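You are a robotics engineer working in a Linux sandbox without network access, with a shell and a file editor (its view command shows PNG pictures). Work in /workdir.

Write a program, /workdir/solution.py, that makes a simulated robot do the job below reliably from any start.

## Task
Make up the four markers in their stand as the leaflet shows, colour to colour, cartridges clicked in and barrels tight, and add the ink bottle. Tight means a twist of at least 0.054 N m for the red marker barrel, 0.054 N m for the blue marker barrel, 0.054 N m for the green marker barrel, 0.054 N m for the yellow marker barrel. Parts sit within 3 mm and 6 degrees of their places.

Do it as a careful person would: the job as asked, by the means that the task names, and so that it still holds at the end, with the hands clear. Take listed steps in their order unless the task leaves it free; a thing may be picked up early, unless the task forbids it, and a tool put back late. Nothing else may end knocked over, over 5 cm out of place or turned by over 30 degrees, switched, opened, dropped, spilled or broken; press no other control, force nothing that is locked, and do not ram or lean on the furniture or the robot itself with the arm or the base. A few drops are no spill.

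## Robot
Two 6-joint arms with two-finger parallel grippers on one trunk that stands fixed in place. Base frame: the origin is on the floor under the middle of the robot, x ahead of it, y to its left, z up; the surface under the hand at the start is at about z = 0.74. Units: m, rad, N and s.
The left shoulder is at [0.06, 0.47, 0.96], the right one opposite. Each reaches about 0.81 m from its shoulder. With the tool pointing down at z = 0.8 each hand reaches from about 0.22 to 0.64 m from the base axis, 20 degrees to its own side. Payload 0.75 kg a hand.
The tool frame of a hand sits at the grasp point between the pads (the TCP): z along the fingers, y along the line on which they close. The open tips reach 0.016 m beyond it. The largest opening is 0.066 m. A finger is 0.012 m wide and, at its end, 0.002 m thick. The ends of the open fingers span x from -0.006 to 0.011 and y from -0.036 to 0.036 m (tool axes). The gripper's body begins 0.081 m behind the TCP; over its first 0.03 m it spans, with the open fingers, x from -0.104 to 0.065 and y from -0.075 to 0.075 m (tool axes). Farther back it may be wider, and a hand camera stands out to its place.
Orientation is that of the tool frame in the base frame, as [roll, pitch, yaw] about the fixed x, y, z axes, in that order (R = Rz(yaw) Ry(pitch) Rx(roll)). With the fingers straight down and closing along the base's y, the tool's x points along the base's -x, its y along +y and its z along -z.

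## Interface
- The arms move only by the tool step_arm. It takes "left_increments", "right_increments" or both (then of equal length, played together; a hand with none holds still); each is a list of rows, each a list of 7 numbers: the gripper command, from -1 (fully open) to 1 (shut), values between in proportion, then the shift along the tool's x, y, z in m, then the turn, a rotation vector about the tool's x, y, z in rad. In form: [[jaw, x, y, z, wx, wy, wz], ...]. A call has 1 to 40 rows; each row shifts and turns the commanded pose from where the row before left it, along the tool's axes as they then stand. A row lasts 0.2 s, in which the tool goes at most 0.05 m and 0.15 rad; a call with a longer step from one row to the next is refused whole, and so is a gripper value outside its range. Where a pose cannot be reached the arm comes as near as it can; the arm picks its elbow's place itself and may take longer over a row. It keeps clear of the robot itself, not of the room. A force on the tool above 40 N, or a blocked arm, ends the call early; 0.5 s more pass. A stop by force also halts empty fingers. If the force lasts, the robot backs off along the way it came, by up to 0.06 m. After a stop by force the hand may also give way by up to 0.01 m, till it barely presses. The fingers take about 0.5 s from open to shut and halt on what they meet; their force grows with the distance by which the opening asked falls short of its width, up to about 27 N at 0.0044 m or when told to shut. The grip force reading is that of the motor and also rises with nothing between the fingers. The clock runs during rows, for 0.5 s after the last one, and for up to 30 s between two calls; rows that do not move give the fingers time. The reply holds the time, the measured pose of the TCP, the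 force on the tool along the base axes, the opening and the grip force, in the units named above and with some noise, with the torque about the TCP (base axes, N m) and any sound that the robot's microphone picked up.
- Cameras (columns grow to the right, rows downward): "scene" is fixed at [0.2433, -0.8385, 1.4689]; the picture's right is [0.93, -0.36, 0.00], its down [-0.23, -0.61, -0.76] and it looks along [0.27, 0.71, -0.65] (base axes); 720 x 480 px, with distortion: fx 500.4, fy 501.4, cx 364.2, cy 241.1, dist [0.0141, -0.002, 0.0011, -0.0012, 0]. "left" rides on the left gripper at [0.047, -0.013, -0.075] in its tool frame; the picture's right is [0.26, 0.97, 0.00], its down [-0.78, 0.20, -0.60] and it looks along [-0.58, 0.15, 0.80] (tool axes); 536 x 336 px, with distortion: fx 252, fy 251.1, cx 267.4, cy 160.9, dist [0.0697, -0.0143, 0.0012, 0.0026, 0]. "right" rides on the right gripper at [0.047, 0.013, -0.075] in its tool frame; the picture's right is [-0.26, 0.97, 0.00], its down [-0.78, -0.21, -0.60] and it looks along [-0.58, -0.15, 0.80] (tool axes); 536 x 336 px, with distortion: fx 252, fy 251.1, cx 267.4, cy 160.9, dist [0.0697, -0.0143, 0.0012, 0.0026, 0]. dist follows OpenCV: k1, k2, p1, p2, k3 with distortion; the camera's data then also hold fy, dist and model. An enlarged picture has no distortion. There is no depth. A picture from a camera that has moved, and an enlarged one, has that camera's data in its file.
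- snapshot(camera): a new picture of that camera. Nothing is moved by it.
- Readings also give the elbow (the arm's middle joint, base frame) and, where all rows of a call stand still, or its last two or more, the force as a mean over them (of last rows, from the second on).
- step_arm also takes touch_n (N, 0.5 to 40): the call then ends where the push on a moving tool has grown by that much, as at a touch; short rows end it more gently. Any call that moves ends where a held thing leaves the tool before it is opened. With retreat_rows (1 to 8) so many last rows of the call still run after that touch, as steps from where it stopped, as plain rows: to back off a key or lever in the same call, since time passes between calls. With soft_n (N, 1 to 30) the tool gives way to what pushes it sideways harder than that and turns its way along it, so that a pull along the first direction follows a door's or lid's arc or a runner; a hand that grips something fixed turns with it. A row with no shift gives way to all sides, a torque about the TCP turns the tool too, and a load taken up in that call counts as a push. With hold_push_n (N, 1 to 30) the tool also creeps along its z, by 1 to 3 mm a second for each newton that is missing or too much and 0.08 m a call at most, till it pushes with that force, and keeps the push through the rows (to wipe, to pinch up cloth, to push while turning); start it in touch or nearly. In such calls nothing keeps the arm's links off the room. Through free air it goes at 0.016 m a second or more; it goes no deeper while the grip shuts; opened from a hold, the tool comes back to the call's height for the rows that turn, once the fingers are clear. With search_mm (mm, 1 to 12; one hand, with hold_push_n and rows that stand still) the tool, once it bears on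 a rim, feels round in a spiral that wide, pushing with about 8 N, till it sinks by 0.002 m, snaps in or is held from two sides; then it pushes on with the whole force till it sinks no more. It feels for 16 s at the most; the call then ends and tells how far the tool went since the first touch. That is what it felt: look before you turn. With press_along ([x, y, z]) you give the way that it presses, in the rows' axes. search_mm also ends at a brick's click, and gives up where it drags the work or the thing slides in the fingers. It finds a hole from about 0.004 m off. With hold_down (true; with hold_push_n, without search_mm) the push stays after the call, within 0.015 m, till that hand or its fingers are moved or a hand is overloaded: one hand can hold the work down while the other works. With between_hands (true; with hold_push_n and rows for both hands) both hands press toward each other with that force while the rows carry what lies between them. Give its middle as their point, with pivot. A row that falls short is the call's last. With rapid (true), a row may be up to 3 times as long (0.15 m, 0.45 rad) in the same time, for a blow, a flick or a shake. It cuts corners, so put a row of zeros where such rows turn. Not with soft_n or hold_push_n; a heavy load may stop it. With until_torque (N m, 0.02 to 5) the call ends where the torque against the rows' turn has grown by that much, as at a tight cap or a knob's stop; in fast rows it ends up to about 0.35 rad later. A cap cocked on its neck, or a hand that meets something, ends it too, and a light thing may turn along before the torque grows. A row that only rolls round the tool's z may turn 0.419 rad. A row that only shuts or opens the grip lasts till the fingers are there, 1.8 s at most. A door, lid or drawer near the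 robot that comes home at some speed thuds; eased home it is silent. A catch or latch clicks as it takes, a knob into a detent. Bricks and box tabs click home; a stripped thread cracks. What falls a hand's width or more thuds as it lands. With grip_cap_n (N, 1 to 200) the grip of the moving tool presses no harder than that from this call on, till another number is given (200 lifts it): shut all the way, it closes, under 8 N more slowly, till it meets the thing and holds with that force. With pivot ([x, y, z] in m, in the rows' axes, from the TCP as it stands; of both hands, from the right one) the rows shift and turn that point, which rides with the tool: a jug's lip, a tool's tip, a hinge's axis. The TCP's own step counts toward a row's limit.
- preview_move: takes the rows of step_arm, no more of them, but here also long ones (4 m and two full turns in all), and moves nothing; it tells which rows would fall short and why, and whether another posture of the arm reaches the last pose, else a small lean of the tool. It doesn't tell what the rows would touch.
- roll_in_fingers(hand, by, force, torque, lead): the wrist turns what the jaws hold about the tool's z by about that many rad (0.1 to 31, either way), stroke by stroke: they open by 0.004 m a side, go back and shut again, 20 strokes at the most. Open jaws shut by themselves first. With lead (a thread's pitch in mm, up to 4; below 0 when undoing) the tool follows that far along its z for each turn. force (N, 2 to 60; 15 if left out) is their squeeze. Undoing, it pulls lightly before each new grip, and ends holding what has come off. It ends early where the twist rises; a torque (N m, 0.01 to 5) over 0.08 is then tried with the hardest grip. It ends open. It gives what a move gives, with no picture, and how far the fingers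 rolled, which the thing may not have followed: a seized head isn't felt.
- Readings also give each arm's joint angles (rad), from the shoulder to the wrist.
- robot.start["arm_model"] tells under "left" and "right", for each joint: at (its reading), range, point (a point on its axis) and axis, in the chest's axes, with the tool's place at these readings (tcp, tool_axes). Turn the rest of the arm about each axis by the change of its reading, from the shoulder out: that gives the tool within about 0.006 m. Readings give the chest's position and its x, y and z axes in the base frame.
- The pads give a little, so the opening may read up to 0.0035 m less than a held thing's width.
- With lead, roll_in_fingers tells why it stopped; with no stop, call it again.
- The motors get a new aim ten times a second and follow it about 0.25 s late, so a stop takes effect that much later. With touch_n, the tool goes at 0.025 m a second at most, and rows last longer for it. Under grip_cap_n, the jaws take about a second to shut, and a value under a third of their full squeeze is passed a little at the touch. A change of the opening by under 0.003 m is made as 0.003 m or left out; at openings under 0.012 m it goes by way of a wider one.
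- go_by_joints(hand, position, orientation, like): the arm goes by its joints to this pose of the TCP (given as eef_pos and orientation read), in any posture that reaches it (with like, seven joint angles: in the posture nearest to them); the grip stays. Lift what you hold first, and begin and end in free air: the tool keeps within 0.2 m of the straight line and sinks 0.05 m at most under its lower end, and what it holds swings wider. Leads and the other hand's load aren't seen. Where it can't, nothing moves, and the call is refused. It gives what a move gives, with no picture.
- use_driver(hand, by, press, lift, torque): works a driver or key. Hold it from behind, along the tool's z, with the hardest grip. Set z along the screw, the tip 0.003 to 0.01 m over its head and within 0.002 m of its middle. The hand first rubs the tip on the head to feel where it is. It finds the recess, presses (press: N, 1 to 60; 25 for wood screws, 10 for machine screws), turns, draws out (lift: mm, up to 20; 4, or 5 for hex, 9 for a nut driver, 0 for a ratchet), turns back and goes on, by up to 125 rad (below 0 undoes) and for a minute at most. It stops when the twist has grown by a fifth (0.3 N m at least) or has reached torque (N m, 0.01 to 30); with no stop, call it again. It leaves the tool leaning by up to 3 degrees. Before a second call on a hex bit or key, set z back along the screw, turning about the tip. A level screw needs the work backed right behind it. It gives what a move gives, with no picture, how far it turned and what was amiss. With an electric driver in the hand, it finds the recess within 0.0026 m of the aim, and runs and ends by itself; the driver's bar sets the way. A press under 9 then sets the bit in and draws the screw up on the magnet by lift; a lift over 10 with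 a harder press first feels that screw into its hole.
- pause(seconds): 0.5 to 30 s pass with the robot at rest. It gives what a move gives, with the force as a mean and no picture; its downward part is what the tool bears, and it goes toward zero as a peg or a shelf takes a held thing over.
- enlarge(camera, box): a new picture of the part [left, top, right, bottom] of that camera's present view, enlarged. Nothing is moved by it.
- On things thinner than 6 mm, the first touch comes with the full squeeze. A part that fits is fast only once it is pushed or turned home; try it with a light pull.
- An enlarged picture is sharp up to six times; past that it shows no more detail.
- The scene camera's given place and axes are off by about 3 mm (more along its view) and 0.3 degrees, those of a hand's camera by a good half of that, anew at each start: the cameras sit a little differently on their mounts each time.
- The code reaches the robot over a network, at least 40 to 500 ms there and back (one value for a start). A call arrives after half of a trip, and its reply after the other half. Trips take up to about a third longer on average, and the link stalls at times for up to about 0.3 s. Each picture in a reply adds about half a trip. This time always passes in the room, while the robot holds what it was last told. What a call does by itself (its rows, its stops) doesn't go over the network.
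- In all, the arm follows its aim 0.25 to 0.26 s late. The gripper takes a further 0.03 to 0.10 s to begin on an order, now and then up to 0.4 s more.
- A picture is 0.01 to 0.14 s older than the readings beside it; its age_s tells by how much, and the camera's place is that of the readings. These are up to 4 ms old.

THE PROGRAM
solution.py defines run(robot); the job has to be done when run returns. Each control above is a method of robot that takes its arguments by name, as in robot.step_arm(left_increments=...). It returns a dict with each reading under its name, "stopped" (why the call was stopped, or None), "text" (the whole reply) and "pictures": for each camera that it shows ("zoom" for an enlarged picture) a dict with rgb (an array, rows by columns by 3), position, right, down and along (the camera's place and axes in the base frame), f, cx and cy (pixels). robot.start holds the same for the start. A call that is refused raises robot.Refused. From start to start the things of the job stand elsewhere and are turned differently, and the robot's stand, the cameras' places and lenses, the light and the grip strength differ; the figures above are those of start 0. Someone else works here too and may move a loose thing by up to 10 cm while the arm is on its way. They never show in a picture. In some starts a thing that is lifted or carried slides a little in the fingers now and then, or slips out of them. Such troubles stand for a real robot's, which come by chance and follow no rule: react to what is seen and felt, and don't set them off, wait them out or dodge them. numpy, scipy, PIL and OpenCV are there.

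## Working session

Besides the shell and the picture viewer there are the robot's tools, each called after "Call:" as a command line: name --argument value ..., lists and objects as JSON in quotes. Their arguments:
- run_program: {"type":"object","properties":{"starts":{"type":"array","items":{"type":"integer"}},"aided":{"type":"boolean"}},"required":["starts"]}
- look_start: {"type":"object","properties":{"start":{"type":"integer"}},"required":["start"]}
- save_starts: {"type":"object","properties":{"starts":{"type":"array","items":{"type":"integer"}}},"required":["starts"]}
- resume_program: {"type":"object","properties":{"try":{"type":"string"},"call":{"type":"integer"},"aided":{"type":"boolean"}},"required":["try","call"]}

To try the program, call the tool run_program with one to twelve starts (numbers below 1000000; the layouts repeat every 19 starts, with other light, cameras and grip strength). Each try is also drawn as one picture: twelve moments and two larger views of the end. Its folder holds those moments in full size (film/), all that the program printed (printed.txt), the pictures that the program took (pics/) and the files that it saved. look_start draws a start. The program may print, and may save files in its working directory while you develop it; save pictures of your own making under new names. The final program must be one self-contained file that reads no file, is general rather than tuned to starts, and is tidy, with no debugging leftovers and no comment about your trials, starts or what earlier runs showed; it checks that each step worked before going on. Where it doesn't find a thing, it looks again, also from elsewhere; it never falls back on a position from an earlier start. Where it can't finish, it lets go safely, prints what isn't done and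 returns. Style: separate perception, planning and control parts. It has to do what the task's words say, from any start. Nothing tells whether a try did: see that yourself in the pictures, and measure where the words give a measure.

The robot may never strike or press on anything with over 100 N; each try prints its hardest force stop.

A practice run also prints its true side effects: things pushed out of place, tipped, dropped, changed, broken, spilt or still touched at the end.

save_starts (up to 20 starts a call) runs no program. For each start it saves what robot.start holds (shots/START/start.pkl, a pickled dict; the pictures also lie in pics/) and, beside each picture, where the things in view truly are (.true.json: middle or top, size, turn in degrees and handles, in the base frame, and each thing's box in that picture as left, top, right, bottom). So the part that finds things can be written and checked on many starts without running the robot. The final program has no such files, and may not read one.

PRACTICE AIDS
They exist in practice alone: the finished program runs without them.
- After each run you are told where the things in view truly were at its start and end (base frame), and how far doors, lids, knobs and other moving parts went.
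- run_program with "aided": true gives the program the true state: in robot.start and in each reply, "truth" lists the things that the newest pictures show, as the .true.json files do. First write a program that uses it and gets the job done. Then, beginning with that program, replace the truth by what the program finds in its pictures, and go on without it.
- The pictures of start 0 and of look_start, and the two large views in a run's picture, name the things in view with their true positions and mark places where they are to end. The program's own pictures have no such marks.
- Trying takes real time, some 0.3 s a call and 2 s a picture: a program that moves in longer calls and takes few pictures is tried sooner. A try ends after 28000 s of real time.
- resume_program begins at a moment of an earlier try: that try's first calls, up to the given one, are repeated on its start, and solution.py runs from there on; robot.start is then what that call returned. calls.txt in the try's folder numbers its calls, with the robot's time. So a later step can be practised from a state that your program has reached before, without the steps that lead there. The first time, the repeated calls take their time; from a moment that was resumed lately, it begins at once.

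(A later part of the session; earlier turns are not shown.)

View /workdir/v/a.png

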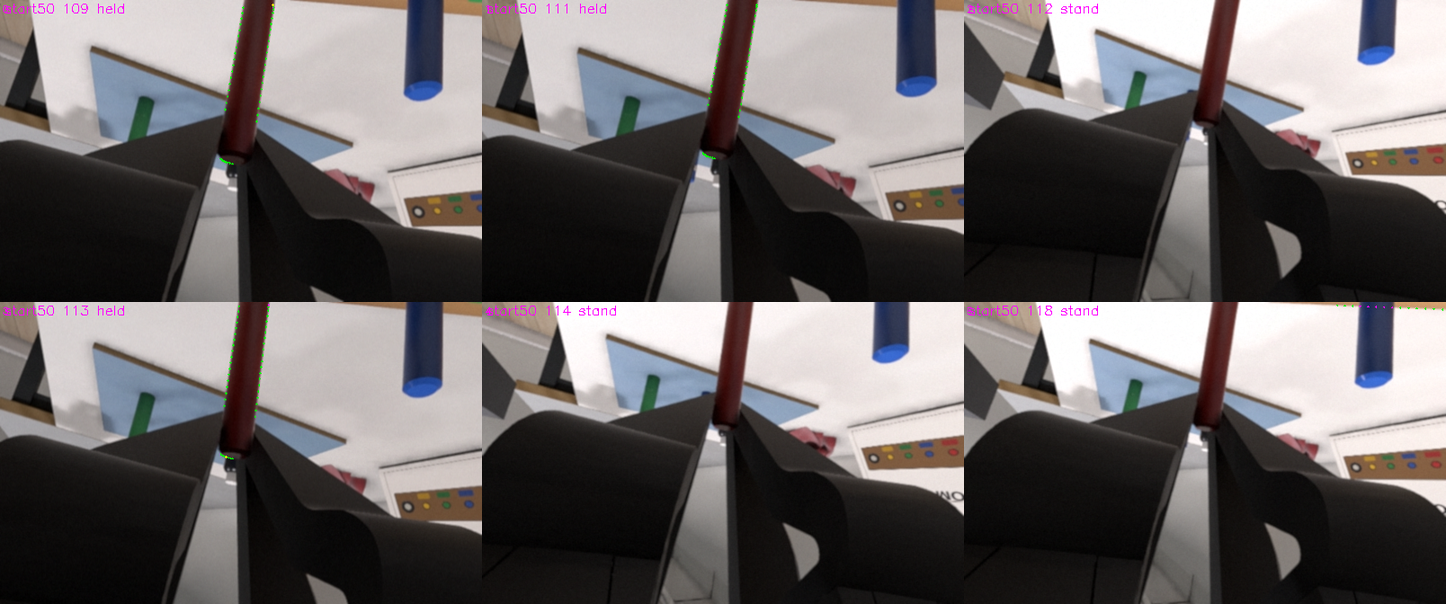

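```bash
cd /workdir; wc -l src/*.py; cat src/f_plan.py
```

```text
   256 src/a_geom.py
   186 src/b_edges.py
   193 src/c_shapes.py
   274 src/d_find.py
    59 src/e_calib.py
   558 src/f_plan.py
   240 src/f_shove.py
   318 src/g_control.py
   468 src/h_hand.py
   353 src/i_job.py
  2905 total


# ======================================================================
# Planning: the scene, and what the hand would touch in it
# ======================================================================


BODY_FRONT, BODY_TOP = 0.19, 0.855   # the robot's own trunk, with the margin that the arms keep from it
SEAT_HEIGHT = {NIB: -0.030, CARTRIDGE: 0.012, BARREL: 0.012, BOTTLE: -0.012}   # of each part's foot, over the stand's top


def frustum(z0, x0, y0, z1, x1, y1, spacing):
    """Points all over a block with a rectangle at each end; lengths in mm, the result in m."""
    counts = [int(size / spacing) + 2 for size in (np.ptp([*x0, *x1]), np.ptp([*y0, *y1]), abs(z1 - z0))]
    u, v, w = (grid.ravel() for grid in np.meshgrid(*(np.linspace(0, 1, count) for count in counts)))
    ends = [np.column_stack([x[0] + u * (x[1] - x[0]), y[0] + v * (y[1] - y[0]), np.full(len(u), z)])
            for x, y, z in ((x0, y0, z0), (x1, y1, z1))]
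    return (ends[0] + w[:, None] * (ends[1] - ends[0]))[(u * (1 - u) * v * (1 - v) * w * (1 - w)) == 0] / 1000


def block(x, y, z, spacing=11):
    return frustum(z[0], x, y, z[1], x, y, spacing)


def finger_points(fineness):
    return np.vstack([frustum(17.4, (-1.7, 8), (0, 2), 0, (-8, 11.6), (0, 9.5), 5 / fineness),
                      frustum(0, (-8, 11.6), (0, 9.5), -25, (-19, 18), (2, 21), 8 / fineness),
                      frustum(-25, (-24, 24), (3, 24), -68, (-30, 32), (6, 31), 11 / fineness)])


FINGER, FINE_FINGER = finger_points(1), finger_points(3)
HAND_BODY = np.vstack([block((-38, 35), (-81, 81), (-65, -100)), block((35, 69), (-32, 32), (-62, -92)),
                       block((-113, -60), (-28, 28), (-86, -137)), block((-60, 15), (-30, 30), (-100, -130), 15),
                       block((-40, 40), (-40, 40), (-130, -240), 20)])


def hand_points(opening, finger=FINGER):
    finger = finger + EY * opening / 2
    return np.vstack([finger, finger * [1, -1, 1], HAND_BODY])


def box_distance(points, half):
    beyond = np.abs(points) - half
    return np.linalg.norm(np.maximum(beyond, 0), axis=-1) + np.minimum(beyond.max(-1), 0)


class Part:
    """A part and its pose, which is None while the part is in a hand or its whereabouts are unknown."""

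    def __init__(self, shape, colour=None, T=None):
        self.shape, self.colour, self.T = shape, colour, T
        self.name = f"{colour} {shape.kind}" if colour else shape.kind
        self.in_stand = self.clicked = self.done = False
        self.last_seen, self.setbacks = None, 0
        self.misses = []   # orientations of the tool in which it didn't go into its seat

    def lose(self):
        self.last_seen, self.T, self.in_stand, self.done = self.middle, None, False, False

    @property
    def middle(self):
        return apply(self.T, EZ * self.shape.length / 2)

    @property
    def upright(self):
        return self.T[2, 2] > 0.8

    def distance(self, points):
        local = apply(inv(self.T), points)
        low, high, radius = self.shape.cylinders.T
        out = np.hypot(local[:, 0], local[:, 1])[:, None] - radius
        beyond = np.maximum(low - local[:, 2:], local[:, 2:] - high)
        return float(np.min(np.hypot(np.maximum(out, 0), np.maximum(beyond, 0)) + np.minimum(np.maximum(out, beyond), 0)))


class Scene:
    """What is known of the things on the table."""

    def __init__(self):
        self.stand = None
        self.parts = {(shape, colour): Part(shape, colour) for shape in (NIB, CARTRIDGE, BARREL) for colour in COLOURS}
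        self.parts[BOTTLE, None] = Part(BOTTLE)
        self.collars, self.boards, self.failed_strokes = [], {}, []
        self.trail = []   # where the stand has been on its way to the present goal
        self.front, self.back = 0.3, 0.62
        self.unseen = 0.84   # the height up to which things that haven't been found yet may stand
        self.level = 0.0   # how much higher than their nominal heights the floors appeared at the last close look

    def things(self):
        return [part for part in [*self.parts.values(), *self.collars] if part.T is not None]

    def alike(self, part):
        """The other parts of the same colour whose places are known."""
        return [other for other in self.parts.values()
                if other.colour == part.colour and other is not part and other.T is not None]

    def in_work_area(self, point):
        return self.front - 0.1 < point[0] < self.back - 0.02 and abs(point[1]) < 0.9

    def on_board(self, point):
        return self.floor(point) == BOARD_TOP

    def add_collars(self, poses):
        for T in poses:
            if all(norm(T[:3, 3] - old.T[:3, 3]) > 0.018 for old in self.collars):
                self.collars.append(Part(COLLAR, None, T))

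    def rest(self, part, T, close=False):
        """Take a loose part to be at a pose, set down flat if it nearly is. A close look tells the floor's level."""
        part.T, part.in_stand = T, False
        axis = EZ if part.upright else unit(T[:3, 2] * [1, 1, 0])
        under = part.shape.length / 2 if part.upright else part.shape.radius
        afloat = part.middle[2] - under - self.floor(part.middle)
        if angle_between(axis, T[:3, 2]) < 0.09 and abs(afloat) < 0.006:
            if close:
                self.level = float(np.clip(afloat, -0.003, 0.003))
            middle = part.middle + EZ * (self.level - afloat)
            part.T = pose(turn_between(T[:3, 2], axis) @ T[:3, :3], middle - axis * part.shape.length / 2)

    def put_stand(self, T):
        """Take the stand, with all that is in it, to be at a new pose."""
        T = stand_pose(place_of(T))
        for part in self.things():
            if part.in_stand:
                part.T = T @ inv(self.stand) @ part.T
        self.stand = T

    def put_board(self, side, T):
        """Take a board, with all that is on it, to be at a new pose."""
        T = stand_pose(place_of(T)) @ shift(z=BOARD_TOP - STAND_TOP)
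        if side in self.boards:
            move, back = T @ inv(self.boards[side]), inv(self.boards[side])
            for part in [*self.parts.values(), *self.collars]:
                where = part.last_seen if part.T is None else part.middle
                if where is not None and np.all(np.abs(apply(back, where)[:2]) < BOARD_HALF):
                    part.T, part.last_seen = None if part.T is None else move @ part.T, apply(move, where)
        self.boards[side] = T

    @staticmethod
    def socket(part):
        """Where along the stand a part belongs."""
        return RECESS_X if part.shape is BOTTLE else SOCKET_X[part.colour]

    def seat(self, part):
        """A part's pose once it is in place."""
        return self.stand @ shift(self.socket(part), 0.0, SEAT_HEIGHT[part.shape])

    def misplacement(self, part, T):
        """How far a part at a pose is over its seat, beside it and aslant."""
        middle = EZ * part.shape.length / 2
        offset = apply(inv(self.seat(part)) @ T, middle) - middle
        return np.array([offset[2], norm(offset[:2]), angle_between(T[:3, 2], EZ)])

    def put_in(self, part):
        part.T, part.in_stand = self.seat(part), True

    def filled(self):
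        return [part.colour or "bottle" for part in self.things() if part.in_stand]

    def floor(self, points):
        """Height of the table, or of the board or the stand on it, under points."""
        points = np.asarray(points, float)
        height = np.full(points.shape[:-1], TABLE_Z)
        tops = [(board, BOARD_HALF, BOARD_TOP) for board in self.boards.values()] + [(self.stand, STAND_HALF, STAND_TOP)]
        for T, half, top in tops:
            height[np.all(np.abs(apply(inv(T), points)[..., :2]) < half, axis=-1)] = top
        return height

    def clearance(self, points, ignore=(), enough=0.03):
        """Least distance of points from the scene, up to `enough`; `ignore` may hold parts, "stand" and "floor"."""
        least = min(enough, np.min(self.back + 0.25 * (points[:, 2] - TABLE_Z) - points[:, 0]))
        points = points[points[:, 2] < 0.885 + enough]
        if not len(points):
            return least
        least = min(least, np.min(np.maximum(points[:, 0] - BODY_FRONT, points[:, 2] - BODY_TOP)),
                    points[:, 2].min() - self.unseen)
        if "floor" not in ignore:
            least = min(least, np.min(points[:, 2] - self.floor(points)) - self.level)
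        if "stand" not in ignore:
            local = apply(inv(self.stand), points) + EZ * STAND_HEIGHT / 2
            least = min(least, box_distance(local, (*STAND_HALF, STAND_HEIGHT / 2)).min())
        for part in self.things():
            if part not in ignore:
                near = np.abs(points - part.middle).max(1) < part.shape.length / 2 + part.shape.radius + max(least, 0)
                if near.any():
                    least = min(least, part.distance(points[near]) + (0.0 if part.upright else 0.002))
        return least


def grasp_pose(lean, height, pad=PAD):
    """A part's pose in the tool frame when pinched at a height; at a positive lean its foot is on the camera's side."""
    up = np.array([-math.sin(lean), 0.0, -math.cos(lean)])
    return pose(np.column_stack([EY, np.cross(up, EY), up]), pad - up * height)


def arm_points(kin, q, points):
    """Points over an arm's forearm and its hand."""
    elbow, wrist = kin.chain(q)[:2]
    forearm = np.linspace(elbow, wrist, 12)[:, None] + 0.035 * np.vstack([np.eye(3), -np.eye(3)])
    return np.vstack([forearm.reshape(-1, 3), apply(kin.forward(q), points)])


def route(kin, scene, start, goal, points, others, margin=0.012):
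    """Joint stations that take the hand through free air, clear of the `others` points too, or None."""
    others = cKDTree(others)

    def gap(q):
        cloud = arm_points(kin, q, points)
        return min(scene.clearance(cloud), others.query(cloud, distance_upper_bound=0.06)[0].min() - 0.02)

    def free(a, b):
        count = int(np.max(np.abs(b - a) * [30, 30, 25, 8, 12, 8])) + 2
        needed = np.minimum(margin, np.minimum(gap(a) + 0.004 * np.arange(count), gap(b) + 0.004 * np.arange(count)[::-1]))
        return all(gap(a + (b - a) * k / (count - 1)) > needed[k] - 0.003 for k in range(count))

    def lifted(q, height):
        over = kin.inverse(raised(kin.forward(q), height))
        return over if over is not None else q - np.array([0, height / 0.5, 0, 0, 0, 0])

    if free(start, goal):
        return [goal]
    for height in (0.04, 0.08, 0.13, 0.2):
        first, last = lifted(start, height), lifted(goal, height)
        if free(start, first) and free(last, goal):
            for tuck in (0.0, 0.25, 0.5):
                middle = (first + last) / 2 - np.array([0, tuck, -0.5 * tuck, 0, 0, 0])
                if free(first, middle) and free(middle, last):
                    return [first, middle, last, goal]
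    return None


def merit(kin, scene, poses, points, ignore=()):
    """How good a run of tool poses is for the arm's joints and for clearance (up to 2), or None if it won't do."""
    leeway, gap = 0.25, 0.008
    joints = [kin.inverse(T, 0.04) for T in poses]
    if any(q is None for q in joints) or np.ptp(joints, axis=0).max() > 0.9:
        return None
    for T, q in zip(poses, joints):
        leeway, gap = min(leeway, kin.leeway(q)), scene.clearance(apply(T, points), ignore, gap)
        if gap < 0.0012:
            return None
    return math.sqrt(leeway / 0.25) + math.sqrt(gap / 0.008)


class Pick:
    """A way to pinch a part: the arm, the tool's pose, the part's width there and the opening to come in with."""

    def __init__(self, merit, kin, tool, width, opening):
        self.merit, self.kin, self.tool, self.width, self.opening = merit, kin, tool, width, opening
        self.leave = None   # where the part is to be put down again, if it is only being moved


def best_pick(options):
    return max(options, key=lambda pick: pick.merit, default=None)


def best_of(ways):
    return max(ways, key=lambda way: way[0], default=None)


def try_pick(kin, scene, part, tool, width, cost=0.0, ignore=()):
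    """The pick near a tool pose with the widest opening that there is room for, if there is any."""
    if tool[2, 2] > -0.5 or kin.inverse(tool, 0.04) is None:
        return None
    ignore = [part, *ignore] + (["stand"] if not part.upright and scene.floor(part.middle) == STAND_TOP else [])
    for slack in (0.016, 0.011, 0.007):
        opening = min(width + slack, FULL_OPENING)
        tips = apply(tool, [[x, side * opening / 2, TIP_Z] for side in (-1, 1) for x in TIP_X])
        lift = max(0.0, np.max(scene.floor(tips) + scene.level + 0.0025 - tips[:, 2]))
        if not part.upright and tips[:, 2].reshape(2, 2).min(1).mean() + lift > apply(tool, PAD)[2] - 0.0018:
            continue
        T = raised(tool, lift)
        poses = [T, backed(T, 0.02), backed(T, 0.05), raised(T, GRIPS[part.shape][3])]
        value = merit(kin, scene, poses, hand_points(opening), ignore)
        if value is not None:
            return Pick(value + 40 * slack - cost, kin, T, width, opening)
    return None


def picks(kin, scene, part, lean, height, cost=0.0, skew=0.0):
    """The ways to pinch a part across its axis at a height, the fingers leaning to it by an angle.

    With a skew they come askew to a lying part, which then swivels as they shut.
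    """
    low, high, radii = part.shape.cylinders.T
    width = 2 * radii[(high > height - 0.0065) & (part.upright | (low < height + 0.0065))].max()
    if not part.upright:
        level = math.atan2(-part.T[2, 0], part.T[2, 1])
        turns = [(level + flip + tilt, 3 * abs(tilt)) for flip in (0.0, math.pi) for tilt in (0.0, -0.15, 0.15, -0.3, 0.3)]
    elif part.shape is NIB:
        turns = [(turn, 0.0) for turn in np.arange(6) * math.pi / 3 + math.pi / 6]
    else:
        turns = [(turn, 0.0) for turn in np.arange(24) * math.pi / 12]
    pinch = apply(part.T, EZ * height)
    T = pose(rot(EZ * skew), pinch) @ pose(p=-pinch) @ part.T
    width = (width + 0.014 * abs(math.sin(skew))) / math.cos(skew)
    options = (try_pick(kin, scene, part, turned(T, turn) @ inv(grasp_pose(math.radians(lean), height)), width,
                        cost + extra) for turn, extra in turns)
    return [pick for pick in options if pick]


def lengthwise_picks(kin, scene, part, cost):
    """The ways to pinch a short lying part by its two ends."""
    if part.upright or part.shape.length > FULL_OPENING - 0.01:
        return []
    options = []
    for sign, tilt in itertools.product((1, -1), (0.0, -0.3, 0.3)):
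        y = sign * part.T[:3, 2]
        z = rot(y * tilt) @ unit(y * y[2] - EZ)
        tool = pose(np.column_stack([np.cross(y, z), y, z]), part.middle) @ pose(p=-PAD)
        options.append(try_pick(kin, scene, part, tool, part.shape.length, cost + abs(tilt)))
    return [pick for pick in options if pick]


def wedging_picks(kin, scene, part):
    """The ways to pinch a part that lies along a board's edge: one finger comes down on its flank and rolls it off."""
    if part.upright:
        return []
    across, width, options = unit(np.cross(part.T[:3, 2], EZ)), 2 * part.shape.radius, []
    for way, sign, tilt in itertools.product((across, -across), (1, -1), (0.0, -0.3, 0.3, -0.6, 0.6)):
        if scene.floor(part.middle - way * (width / 2 + 0.012)) == BOARD_TOP > scene.floor(part.middle):
            pinch = apply(part.T, EZ * 0.6 * part.shape.length) + way * 0.0105
            tool = pose(pointing(heading(sign * part.T[:3, 2]), tilt), pinch) @ pose(p=-PAD)
            options.append(try_pick(kin, scene, part, tool, width, abs(tilt), ["floor"]))
    return [pick for pick in options if pick]


def placements(kin, scene, part, grasp, target, turns, lift):
    """The ways (merit, tool pose) to put a held part at a target, turned about its axis by any of the given angles."""
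    points = hand_points(2 * part.shape.radius + 0.009)
    for turn in turns:
        tool = turned(target, turn) @ inv(grasp)
        value = merit(kin, scene, [tool, backed(tool, 0.03), raised(tool, lift)], points, [part])
        if value is not None:
            yield value, tool


def in_sight(view, points):
    """Share of some points that a picture shows clear of its borders and of the fingers."""
    pixels = view.pixels(points)
    ahead = apply(inv(view.frame), points)[:, 2] > 0.02
    return float(np.mean(ahead & view.inside(pixels, 8) & (view.sample(pixels, view.hidden) < 0.5)))


def facing(mount, target, azimuth, elevation, distance, spin=0.0, row=-0.22):
    """The tool pose whose camera looks down at a target, which then shows a little above the picture's middle."""
    ray = mount[:3, :3] @ unit([0.0, row, 1.0])
    sight = flat(azimuth) * math.cos(elevation) - EZ * math.sin(elevation)
    R = pointing(azimuth, 0.0, spin)
    R = turn_between(R @ ray, sight) @ R
    return pose(R, target - distance * sight - R @ mount[:3, 3])


def viewpoints(kin, mount, scene, target, distances, points, elevations=(0.8, 1.1, 1.4)):
    """Joint angles from which the hand's camera has a target in view, with the hand well clear of everything."""
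    found = []
    for distance, elevation, azimuth, spin in itertools.product(
            distances, elevations, np.arange(12) * math.pi / 6, np.arange(4) * math.pi / 2):
        tool = facing(mount, target, azimuth, elevation, distance, spin)
        q = kin.inverse(tool, 0.15) if tool[2, 2] < -0.6 else None
        if q is not None and abs(q[3]) < 1.8 and abs(q[5]) < 2.6:
            cloud = apply(tool, points)
            if cloud[:, 2].min() > 0.85 and scene.clearance(cloud) > 0.025:
                found.append(q)
    return found


def effort(a, b):
    return norm((a - b) * [2.0, 2.0, 2.0, 1.0, 1.0, 0.7])


def varied_tour(options, start, count):
    """Some of the given joint angles, as unlike each other as may be, in a handy order."""
    chosen, tour = [min(options, key=lambda q: effort(q, start))], [start]
    while len(chosen) < count:
        chosen.append(max(options, key=lambda q: min(effort(q, other) for other in chosen)))
    while chosen:
        tour.append(chosen.pop(int(np.argmin([effort(q, tour[-1]) for q in chosen]))))
    return tour[1:]


# Per kind of part: the height at which to pinch it, the leans of the fingers to it (degrees, the best first) when
# it stands and when it lies, and how far to lift it.
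GRIPS = {NIB: (0.038, (30, 20, 40, 50, 10, 0), (48, 52, 44, 56, 60, 64), 0.04),
         CARTRIDGE: (0.053, (15, 20, 10, 25, 30, 0, 36, 42), (50, 54, 46, 58, 62), 0.035),
         BARREL: (0.070, (0, 10, 20, 30, 40), (50, 54, 46, 58, 62), 0.045),
         BOTTLE: (0.055, (0, 10, 20, 30, 40), (50, 54, 46, 58, 62), 0.04)}
OFFER_LEANS = (110, 120, 100, 130, 90)   # of fingers that take a lying part to hand it on, away from its top
OFFER_HEIGHT = {NIB: 0.023, CARTRIDGE: 0.030, BARREL: 0.038, BOTTLE: 0.022}
MEETING_HEIGHT, MEETING_SLACK = 0.90, 0.012
# Heights of a part over its seat: where it hovers, where it meets the rim that it has to clear, where it is past it.
HOVER = {NIB: 0.036, CARTRIDGE: 0.022, BARREL: 0.072, BOTTLE: 0.025}
RIM = {NIB: 0.012, CARTRIDGE: 0.009, BARREL: 0.062, BOTTLE: 0.012}
PAST_RIM = {NIB: 0.003, CARTRIDGE: 0.0023, BARREL: 0.054, BOTTLE: 0.0027}
RUN_UP = 0.006   # above the hovering height, for the joints to take up their play


def best_seating(kin, scene, part, grasp):
    """The best way (merit, tool pose) to bring a part in a given grasp to its seat, or None."""
    turns = np.arange(6) * math.pi / 3 if part.shape is NIB else np.arange(24) * math.pi / 12
    short = 0.005 if part.shape is NIB else 0.0
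    options = placements(kin, scene, part, grasp, raised(scene.seat(part), short), turns, HOVER[part.shape] + RUN_UP - short)
    return best_of((value - 0.6 * sum(norm(rotvec(R.T @ tool[:3, :3])) < 0.6 for R in part.misses), raised(tool, -short))
                   for value, tool in options)


def best_transfer(kin, scene, part, quick=False):
    """The best pick from which a part can go straight to its seat, or None."""
    height, standing, lying_down, _ = GRIPS[part.shape]
    leans, options = standing if part.upright else lying_down, []
    for rank, lean in enumerate(leans[:3] if quick else leans):
        pick = best_pick(picks(kin, scene, part, lean, height, 0.06 * rank))
        seating = pick and best_seating(kin, scene, part, inv(pick.tool) @ part.T)
        if seating:
            pick.merit += seating[0] - 2
            options.append(pick)
    return best_pick(options)


def free_spots(scene, part, near):
    """Places on the boards and on the table next to them with room for a part, the nearest to a point first."""
    spots = []
    for board in scene.boards.values():
        for x, y in itertools.product(np.arange(-0.12, 0.13, 0.03), np.arange(-0.21, 0.22, 0.03)):
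            spot = apply(board, [x, y, 0.0])
            around = spot + ring(8) * (part.shape.length / 2 + 0.008)
            floors = scene.floor(around)
            spot[2] = around[:, 2] = floors.max() + 0.01
            if np.ptp(floors) == 0 and floors[0] < STAND_TOP and around[:, 0].min() > scene.front + 0.01:
                if scene.clearance(np.vstack([around, spot]), [part, "floor"]) > 0.008:
                    spots.append(spot + EZ * (scene.level - 0.01))
    return sorted(spots, key=lambda spot: norm(spot - near))


def best_restaging(kin, scene, part, onward):
    """A pick that moves a part to where `onward()` finds a good way to take it, or None."""
    height, standing, _, lift = GRIPS[part.shape]
    if part.upright:
        options = [pick for rank, lean in enumerate(standing) for pick in picks(kin, scene, part, lean, height, 0.06 * rank)]
    else:
        options = lengthwise_picks(kin, scene, part, 0.7)
        for skew in (0.0, 0.35, -0.35, 0.7, -0.7):
            for lean, share in itertools.product((90, 75, 105, 60, 120, 45, 135), (0.6, 0.75, 0.45, 0.87, 0.96)):
                cost = 0.004 * abs(lean - 90) + abs(share - 0.6)
                options += picks(kin, scene, part, lean, share * part.shape.length, cost, skew)
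            if options:
                break
    pick = best_pick(options or wedging_picks(kin, scene, part))
    if pick is None:
        return None
    was, ways = part.T, []
    ground = pose(p=part.middle - EZ * (part.shape.length / 2 if part.upright else part.shape.radius))
    for rank, spot in enumerate(free_spots(scene, part, part.middle)[::2]):
        for turn in np.arange(-3, 5) * math.pi / 4:
            move = pose(rot(EZ * turn), spot) @ inv(ground)
            tool = move @ pick.tool
            down = merit(kin, scene, [tool, raised(tool, lift)], hand_points(pick.opening), [part, "floor"])
            if down is not None:
                part.T = move @ was
                following = onward()
                part.T = was
                if following:
                    ways.append((down + following.merit - 0.03 * rank - 0.03 * abs(turn), move @ was))
        if len(ways) > 8:
            break
    if not ways:
        return None
    pick.leave = best_of(ways)[1]
    return pick


def meetings(shape, given):
    """The grasps (merit, grasp) in which a second hand can take a part by its top from a hand that holds it."""
    width = 2 * shape.radius
    other = cKDTree(apply(inv(given), hand_points(width + 0.004, FINE_FINGER)))
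    points, found = np.vstack([hand_points(width), hand_points(width + MEETING_SLACK)]), []
    needed = np.where(points[:, 2] > -0.012, 0.0025, 0.012)
    turns = np.arange(6) * math.pi / 3 + math.pi / 6 if shape is NIB else np.arange(12) * math.pi / 6
    for lean, turn in itertools.product((0, 15, 30), turns):
        grasp = turned(grasp_pose(math.radians(lean), GRIPS[shape][0]), turn)
        room = min(np.min(other.query(apply(inv(grasp), points - EZ * back), distance_upper_bound=0.04)[0] / needed)
                   for back in (0.0, 0.015, 0.04))
        if room > 1:
            found.append((0.5 * min(room, 2.5) - 0.02 * abs(lean - 15), grasp))
    return sorted(found, key=lambda way: -way[0])


def best_handover(giver, taker, scene, part, given):
    """The best way (merit, giver's tool pose, taker's grasp) to pass a held part on in the air, or None."""
    ways, side = [], np.sign(taker.shoulder[1])
    for value, grasp in meetings(part.shape, given):
        seating = best_seating(taker, scene, part, grasp)
        if seating is None:
            continue
        for x, azimuth, tilt, spin in itertools.product((0.37, 0.43), -side * np.radians([60, 90, 120]),
                                                        (0.4, 0.7, 1.0), np.arange(12) * math.pi / 6):
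            taking = pose(pointing(azimuth, tilt, spin), [x, 0.0, MEETING_HEIGHT])
            giving = taking @ grasp @ inv(given)
            joints = [giver.inverse(giving, 0.15), taker.inverse(taking, 0.15)]
            if all(q is not None for q in joints) and giver.inverse(backed(giving, 0.08), 0.1) is not None:
                if taker.inverse(backed(taking, 0.08), 0.1) is not None:
                    ease = sum(min(kin.leeway(q), 0.4) - 0.1 * abs(q[3]) for kin, q in zip((giver, taker), joints))
                    ways.append((value + seating[0] + ease, giving, grasp))
        if len(ways) > 40:
            break
    for way in sorted(ways, key=lambda way: -way[0]):
        if all(scene.clearance(apply(T, hand_points(0.03))) > 0.02 for T in (way[1], way[1] @ given @ inv(way[2]))):
            return way
    return None


def best_offer(giver, taker, scene, part, quick=False):
    """The best pick of a lying part from which the other hand can take it over and seat it, or None."""
    options = [pick for rank, lean in enumerate(OFFER_LEANS[:1] if quick else OFFER_LEANS) for sign in (1, -1)
               for pick in picks(giver, scene, part, sign * lean, OFFER_HEIGHT[part.shape], 0.08 * rank)]
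    for pick in sorted(options, key=lambda pick: -pick.merit)[:4]:
        if quick or best_handover(giver, taker, scene, part, inv(pick.tool) @ part.T):
            return pick
    return None


def best_fetch(arms, scene, part, quick=False):
    """The best pick by one of the arms (left, right) from which a part gets to its seat, or None."""
    options = []
    for giver, taker in (arms, arms[::-1]):
        ways = [(best_transfer(giver, scene, part, quick), giver, 0.0 if part.upright else 1.5)]
        if not part.upright:
            ways.append((best_offer(giver, taker, scene, part, quick), taker, 0.0))
        for pick, seater, cost in ways:
            if pick:
                pick.merit -= cost + 0.5 * (seater is arms[0])
                options.append(pick)
    return best_pick(options)


def best_move(arms, scene, parts):
    """Which of some loose parts to take next and how: on to its seat if any can be, else to a better place."""
    options = [(part, best_fetch(arms, scene, part)) for part in parts]
    if not any(pick for _, pick in options):
        options = [(part, best_restaging(kin, scene, part, lambda: best_fetch(arms, scene, part, True)))
                   for part in parts for kin in arms]
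    return max(((part, pick) for part, pick in options if pick), default=(None, None),
               key=lambda option: option[1].merit - option[0].setbacks)


def best_laying(kin, scene, part, grasp):
    """The pose in which to leave a held part at a free spot so that it has the least way to fall, or None."""
    points, ways = hand_points(2 * part.shape.radius + 0.012), []
    hull = apply(grasp, part.shape.hull())
    for spot in free_spots(scene, part, kin.shoulder + 0.45 * EX)[:12]:
        for tilt, spin in itertools.product((0.0, 0.45, 0.9), np.arange(4) * math.pi / 2):
            R = pointing(heading(spot - kin.shoulder), tilt, spin)
            middle, under = R @ hull.mean(0), min((hull @ R[2]).min(), (points @ R[2]).min() - 0.004)
            tool = pose(R, spot - [middle[0], middle[1], under])
            value = merit(kin, scene, [tool, raised(tool, 0.04)], points, [part])
            if value is not None:
                ways.append((value - 100 * (middle[2] - under), tool @ grasp))
    return best_of(ways)[1] if ways else None
```

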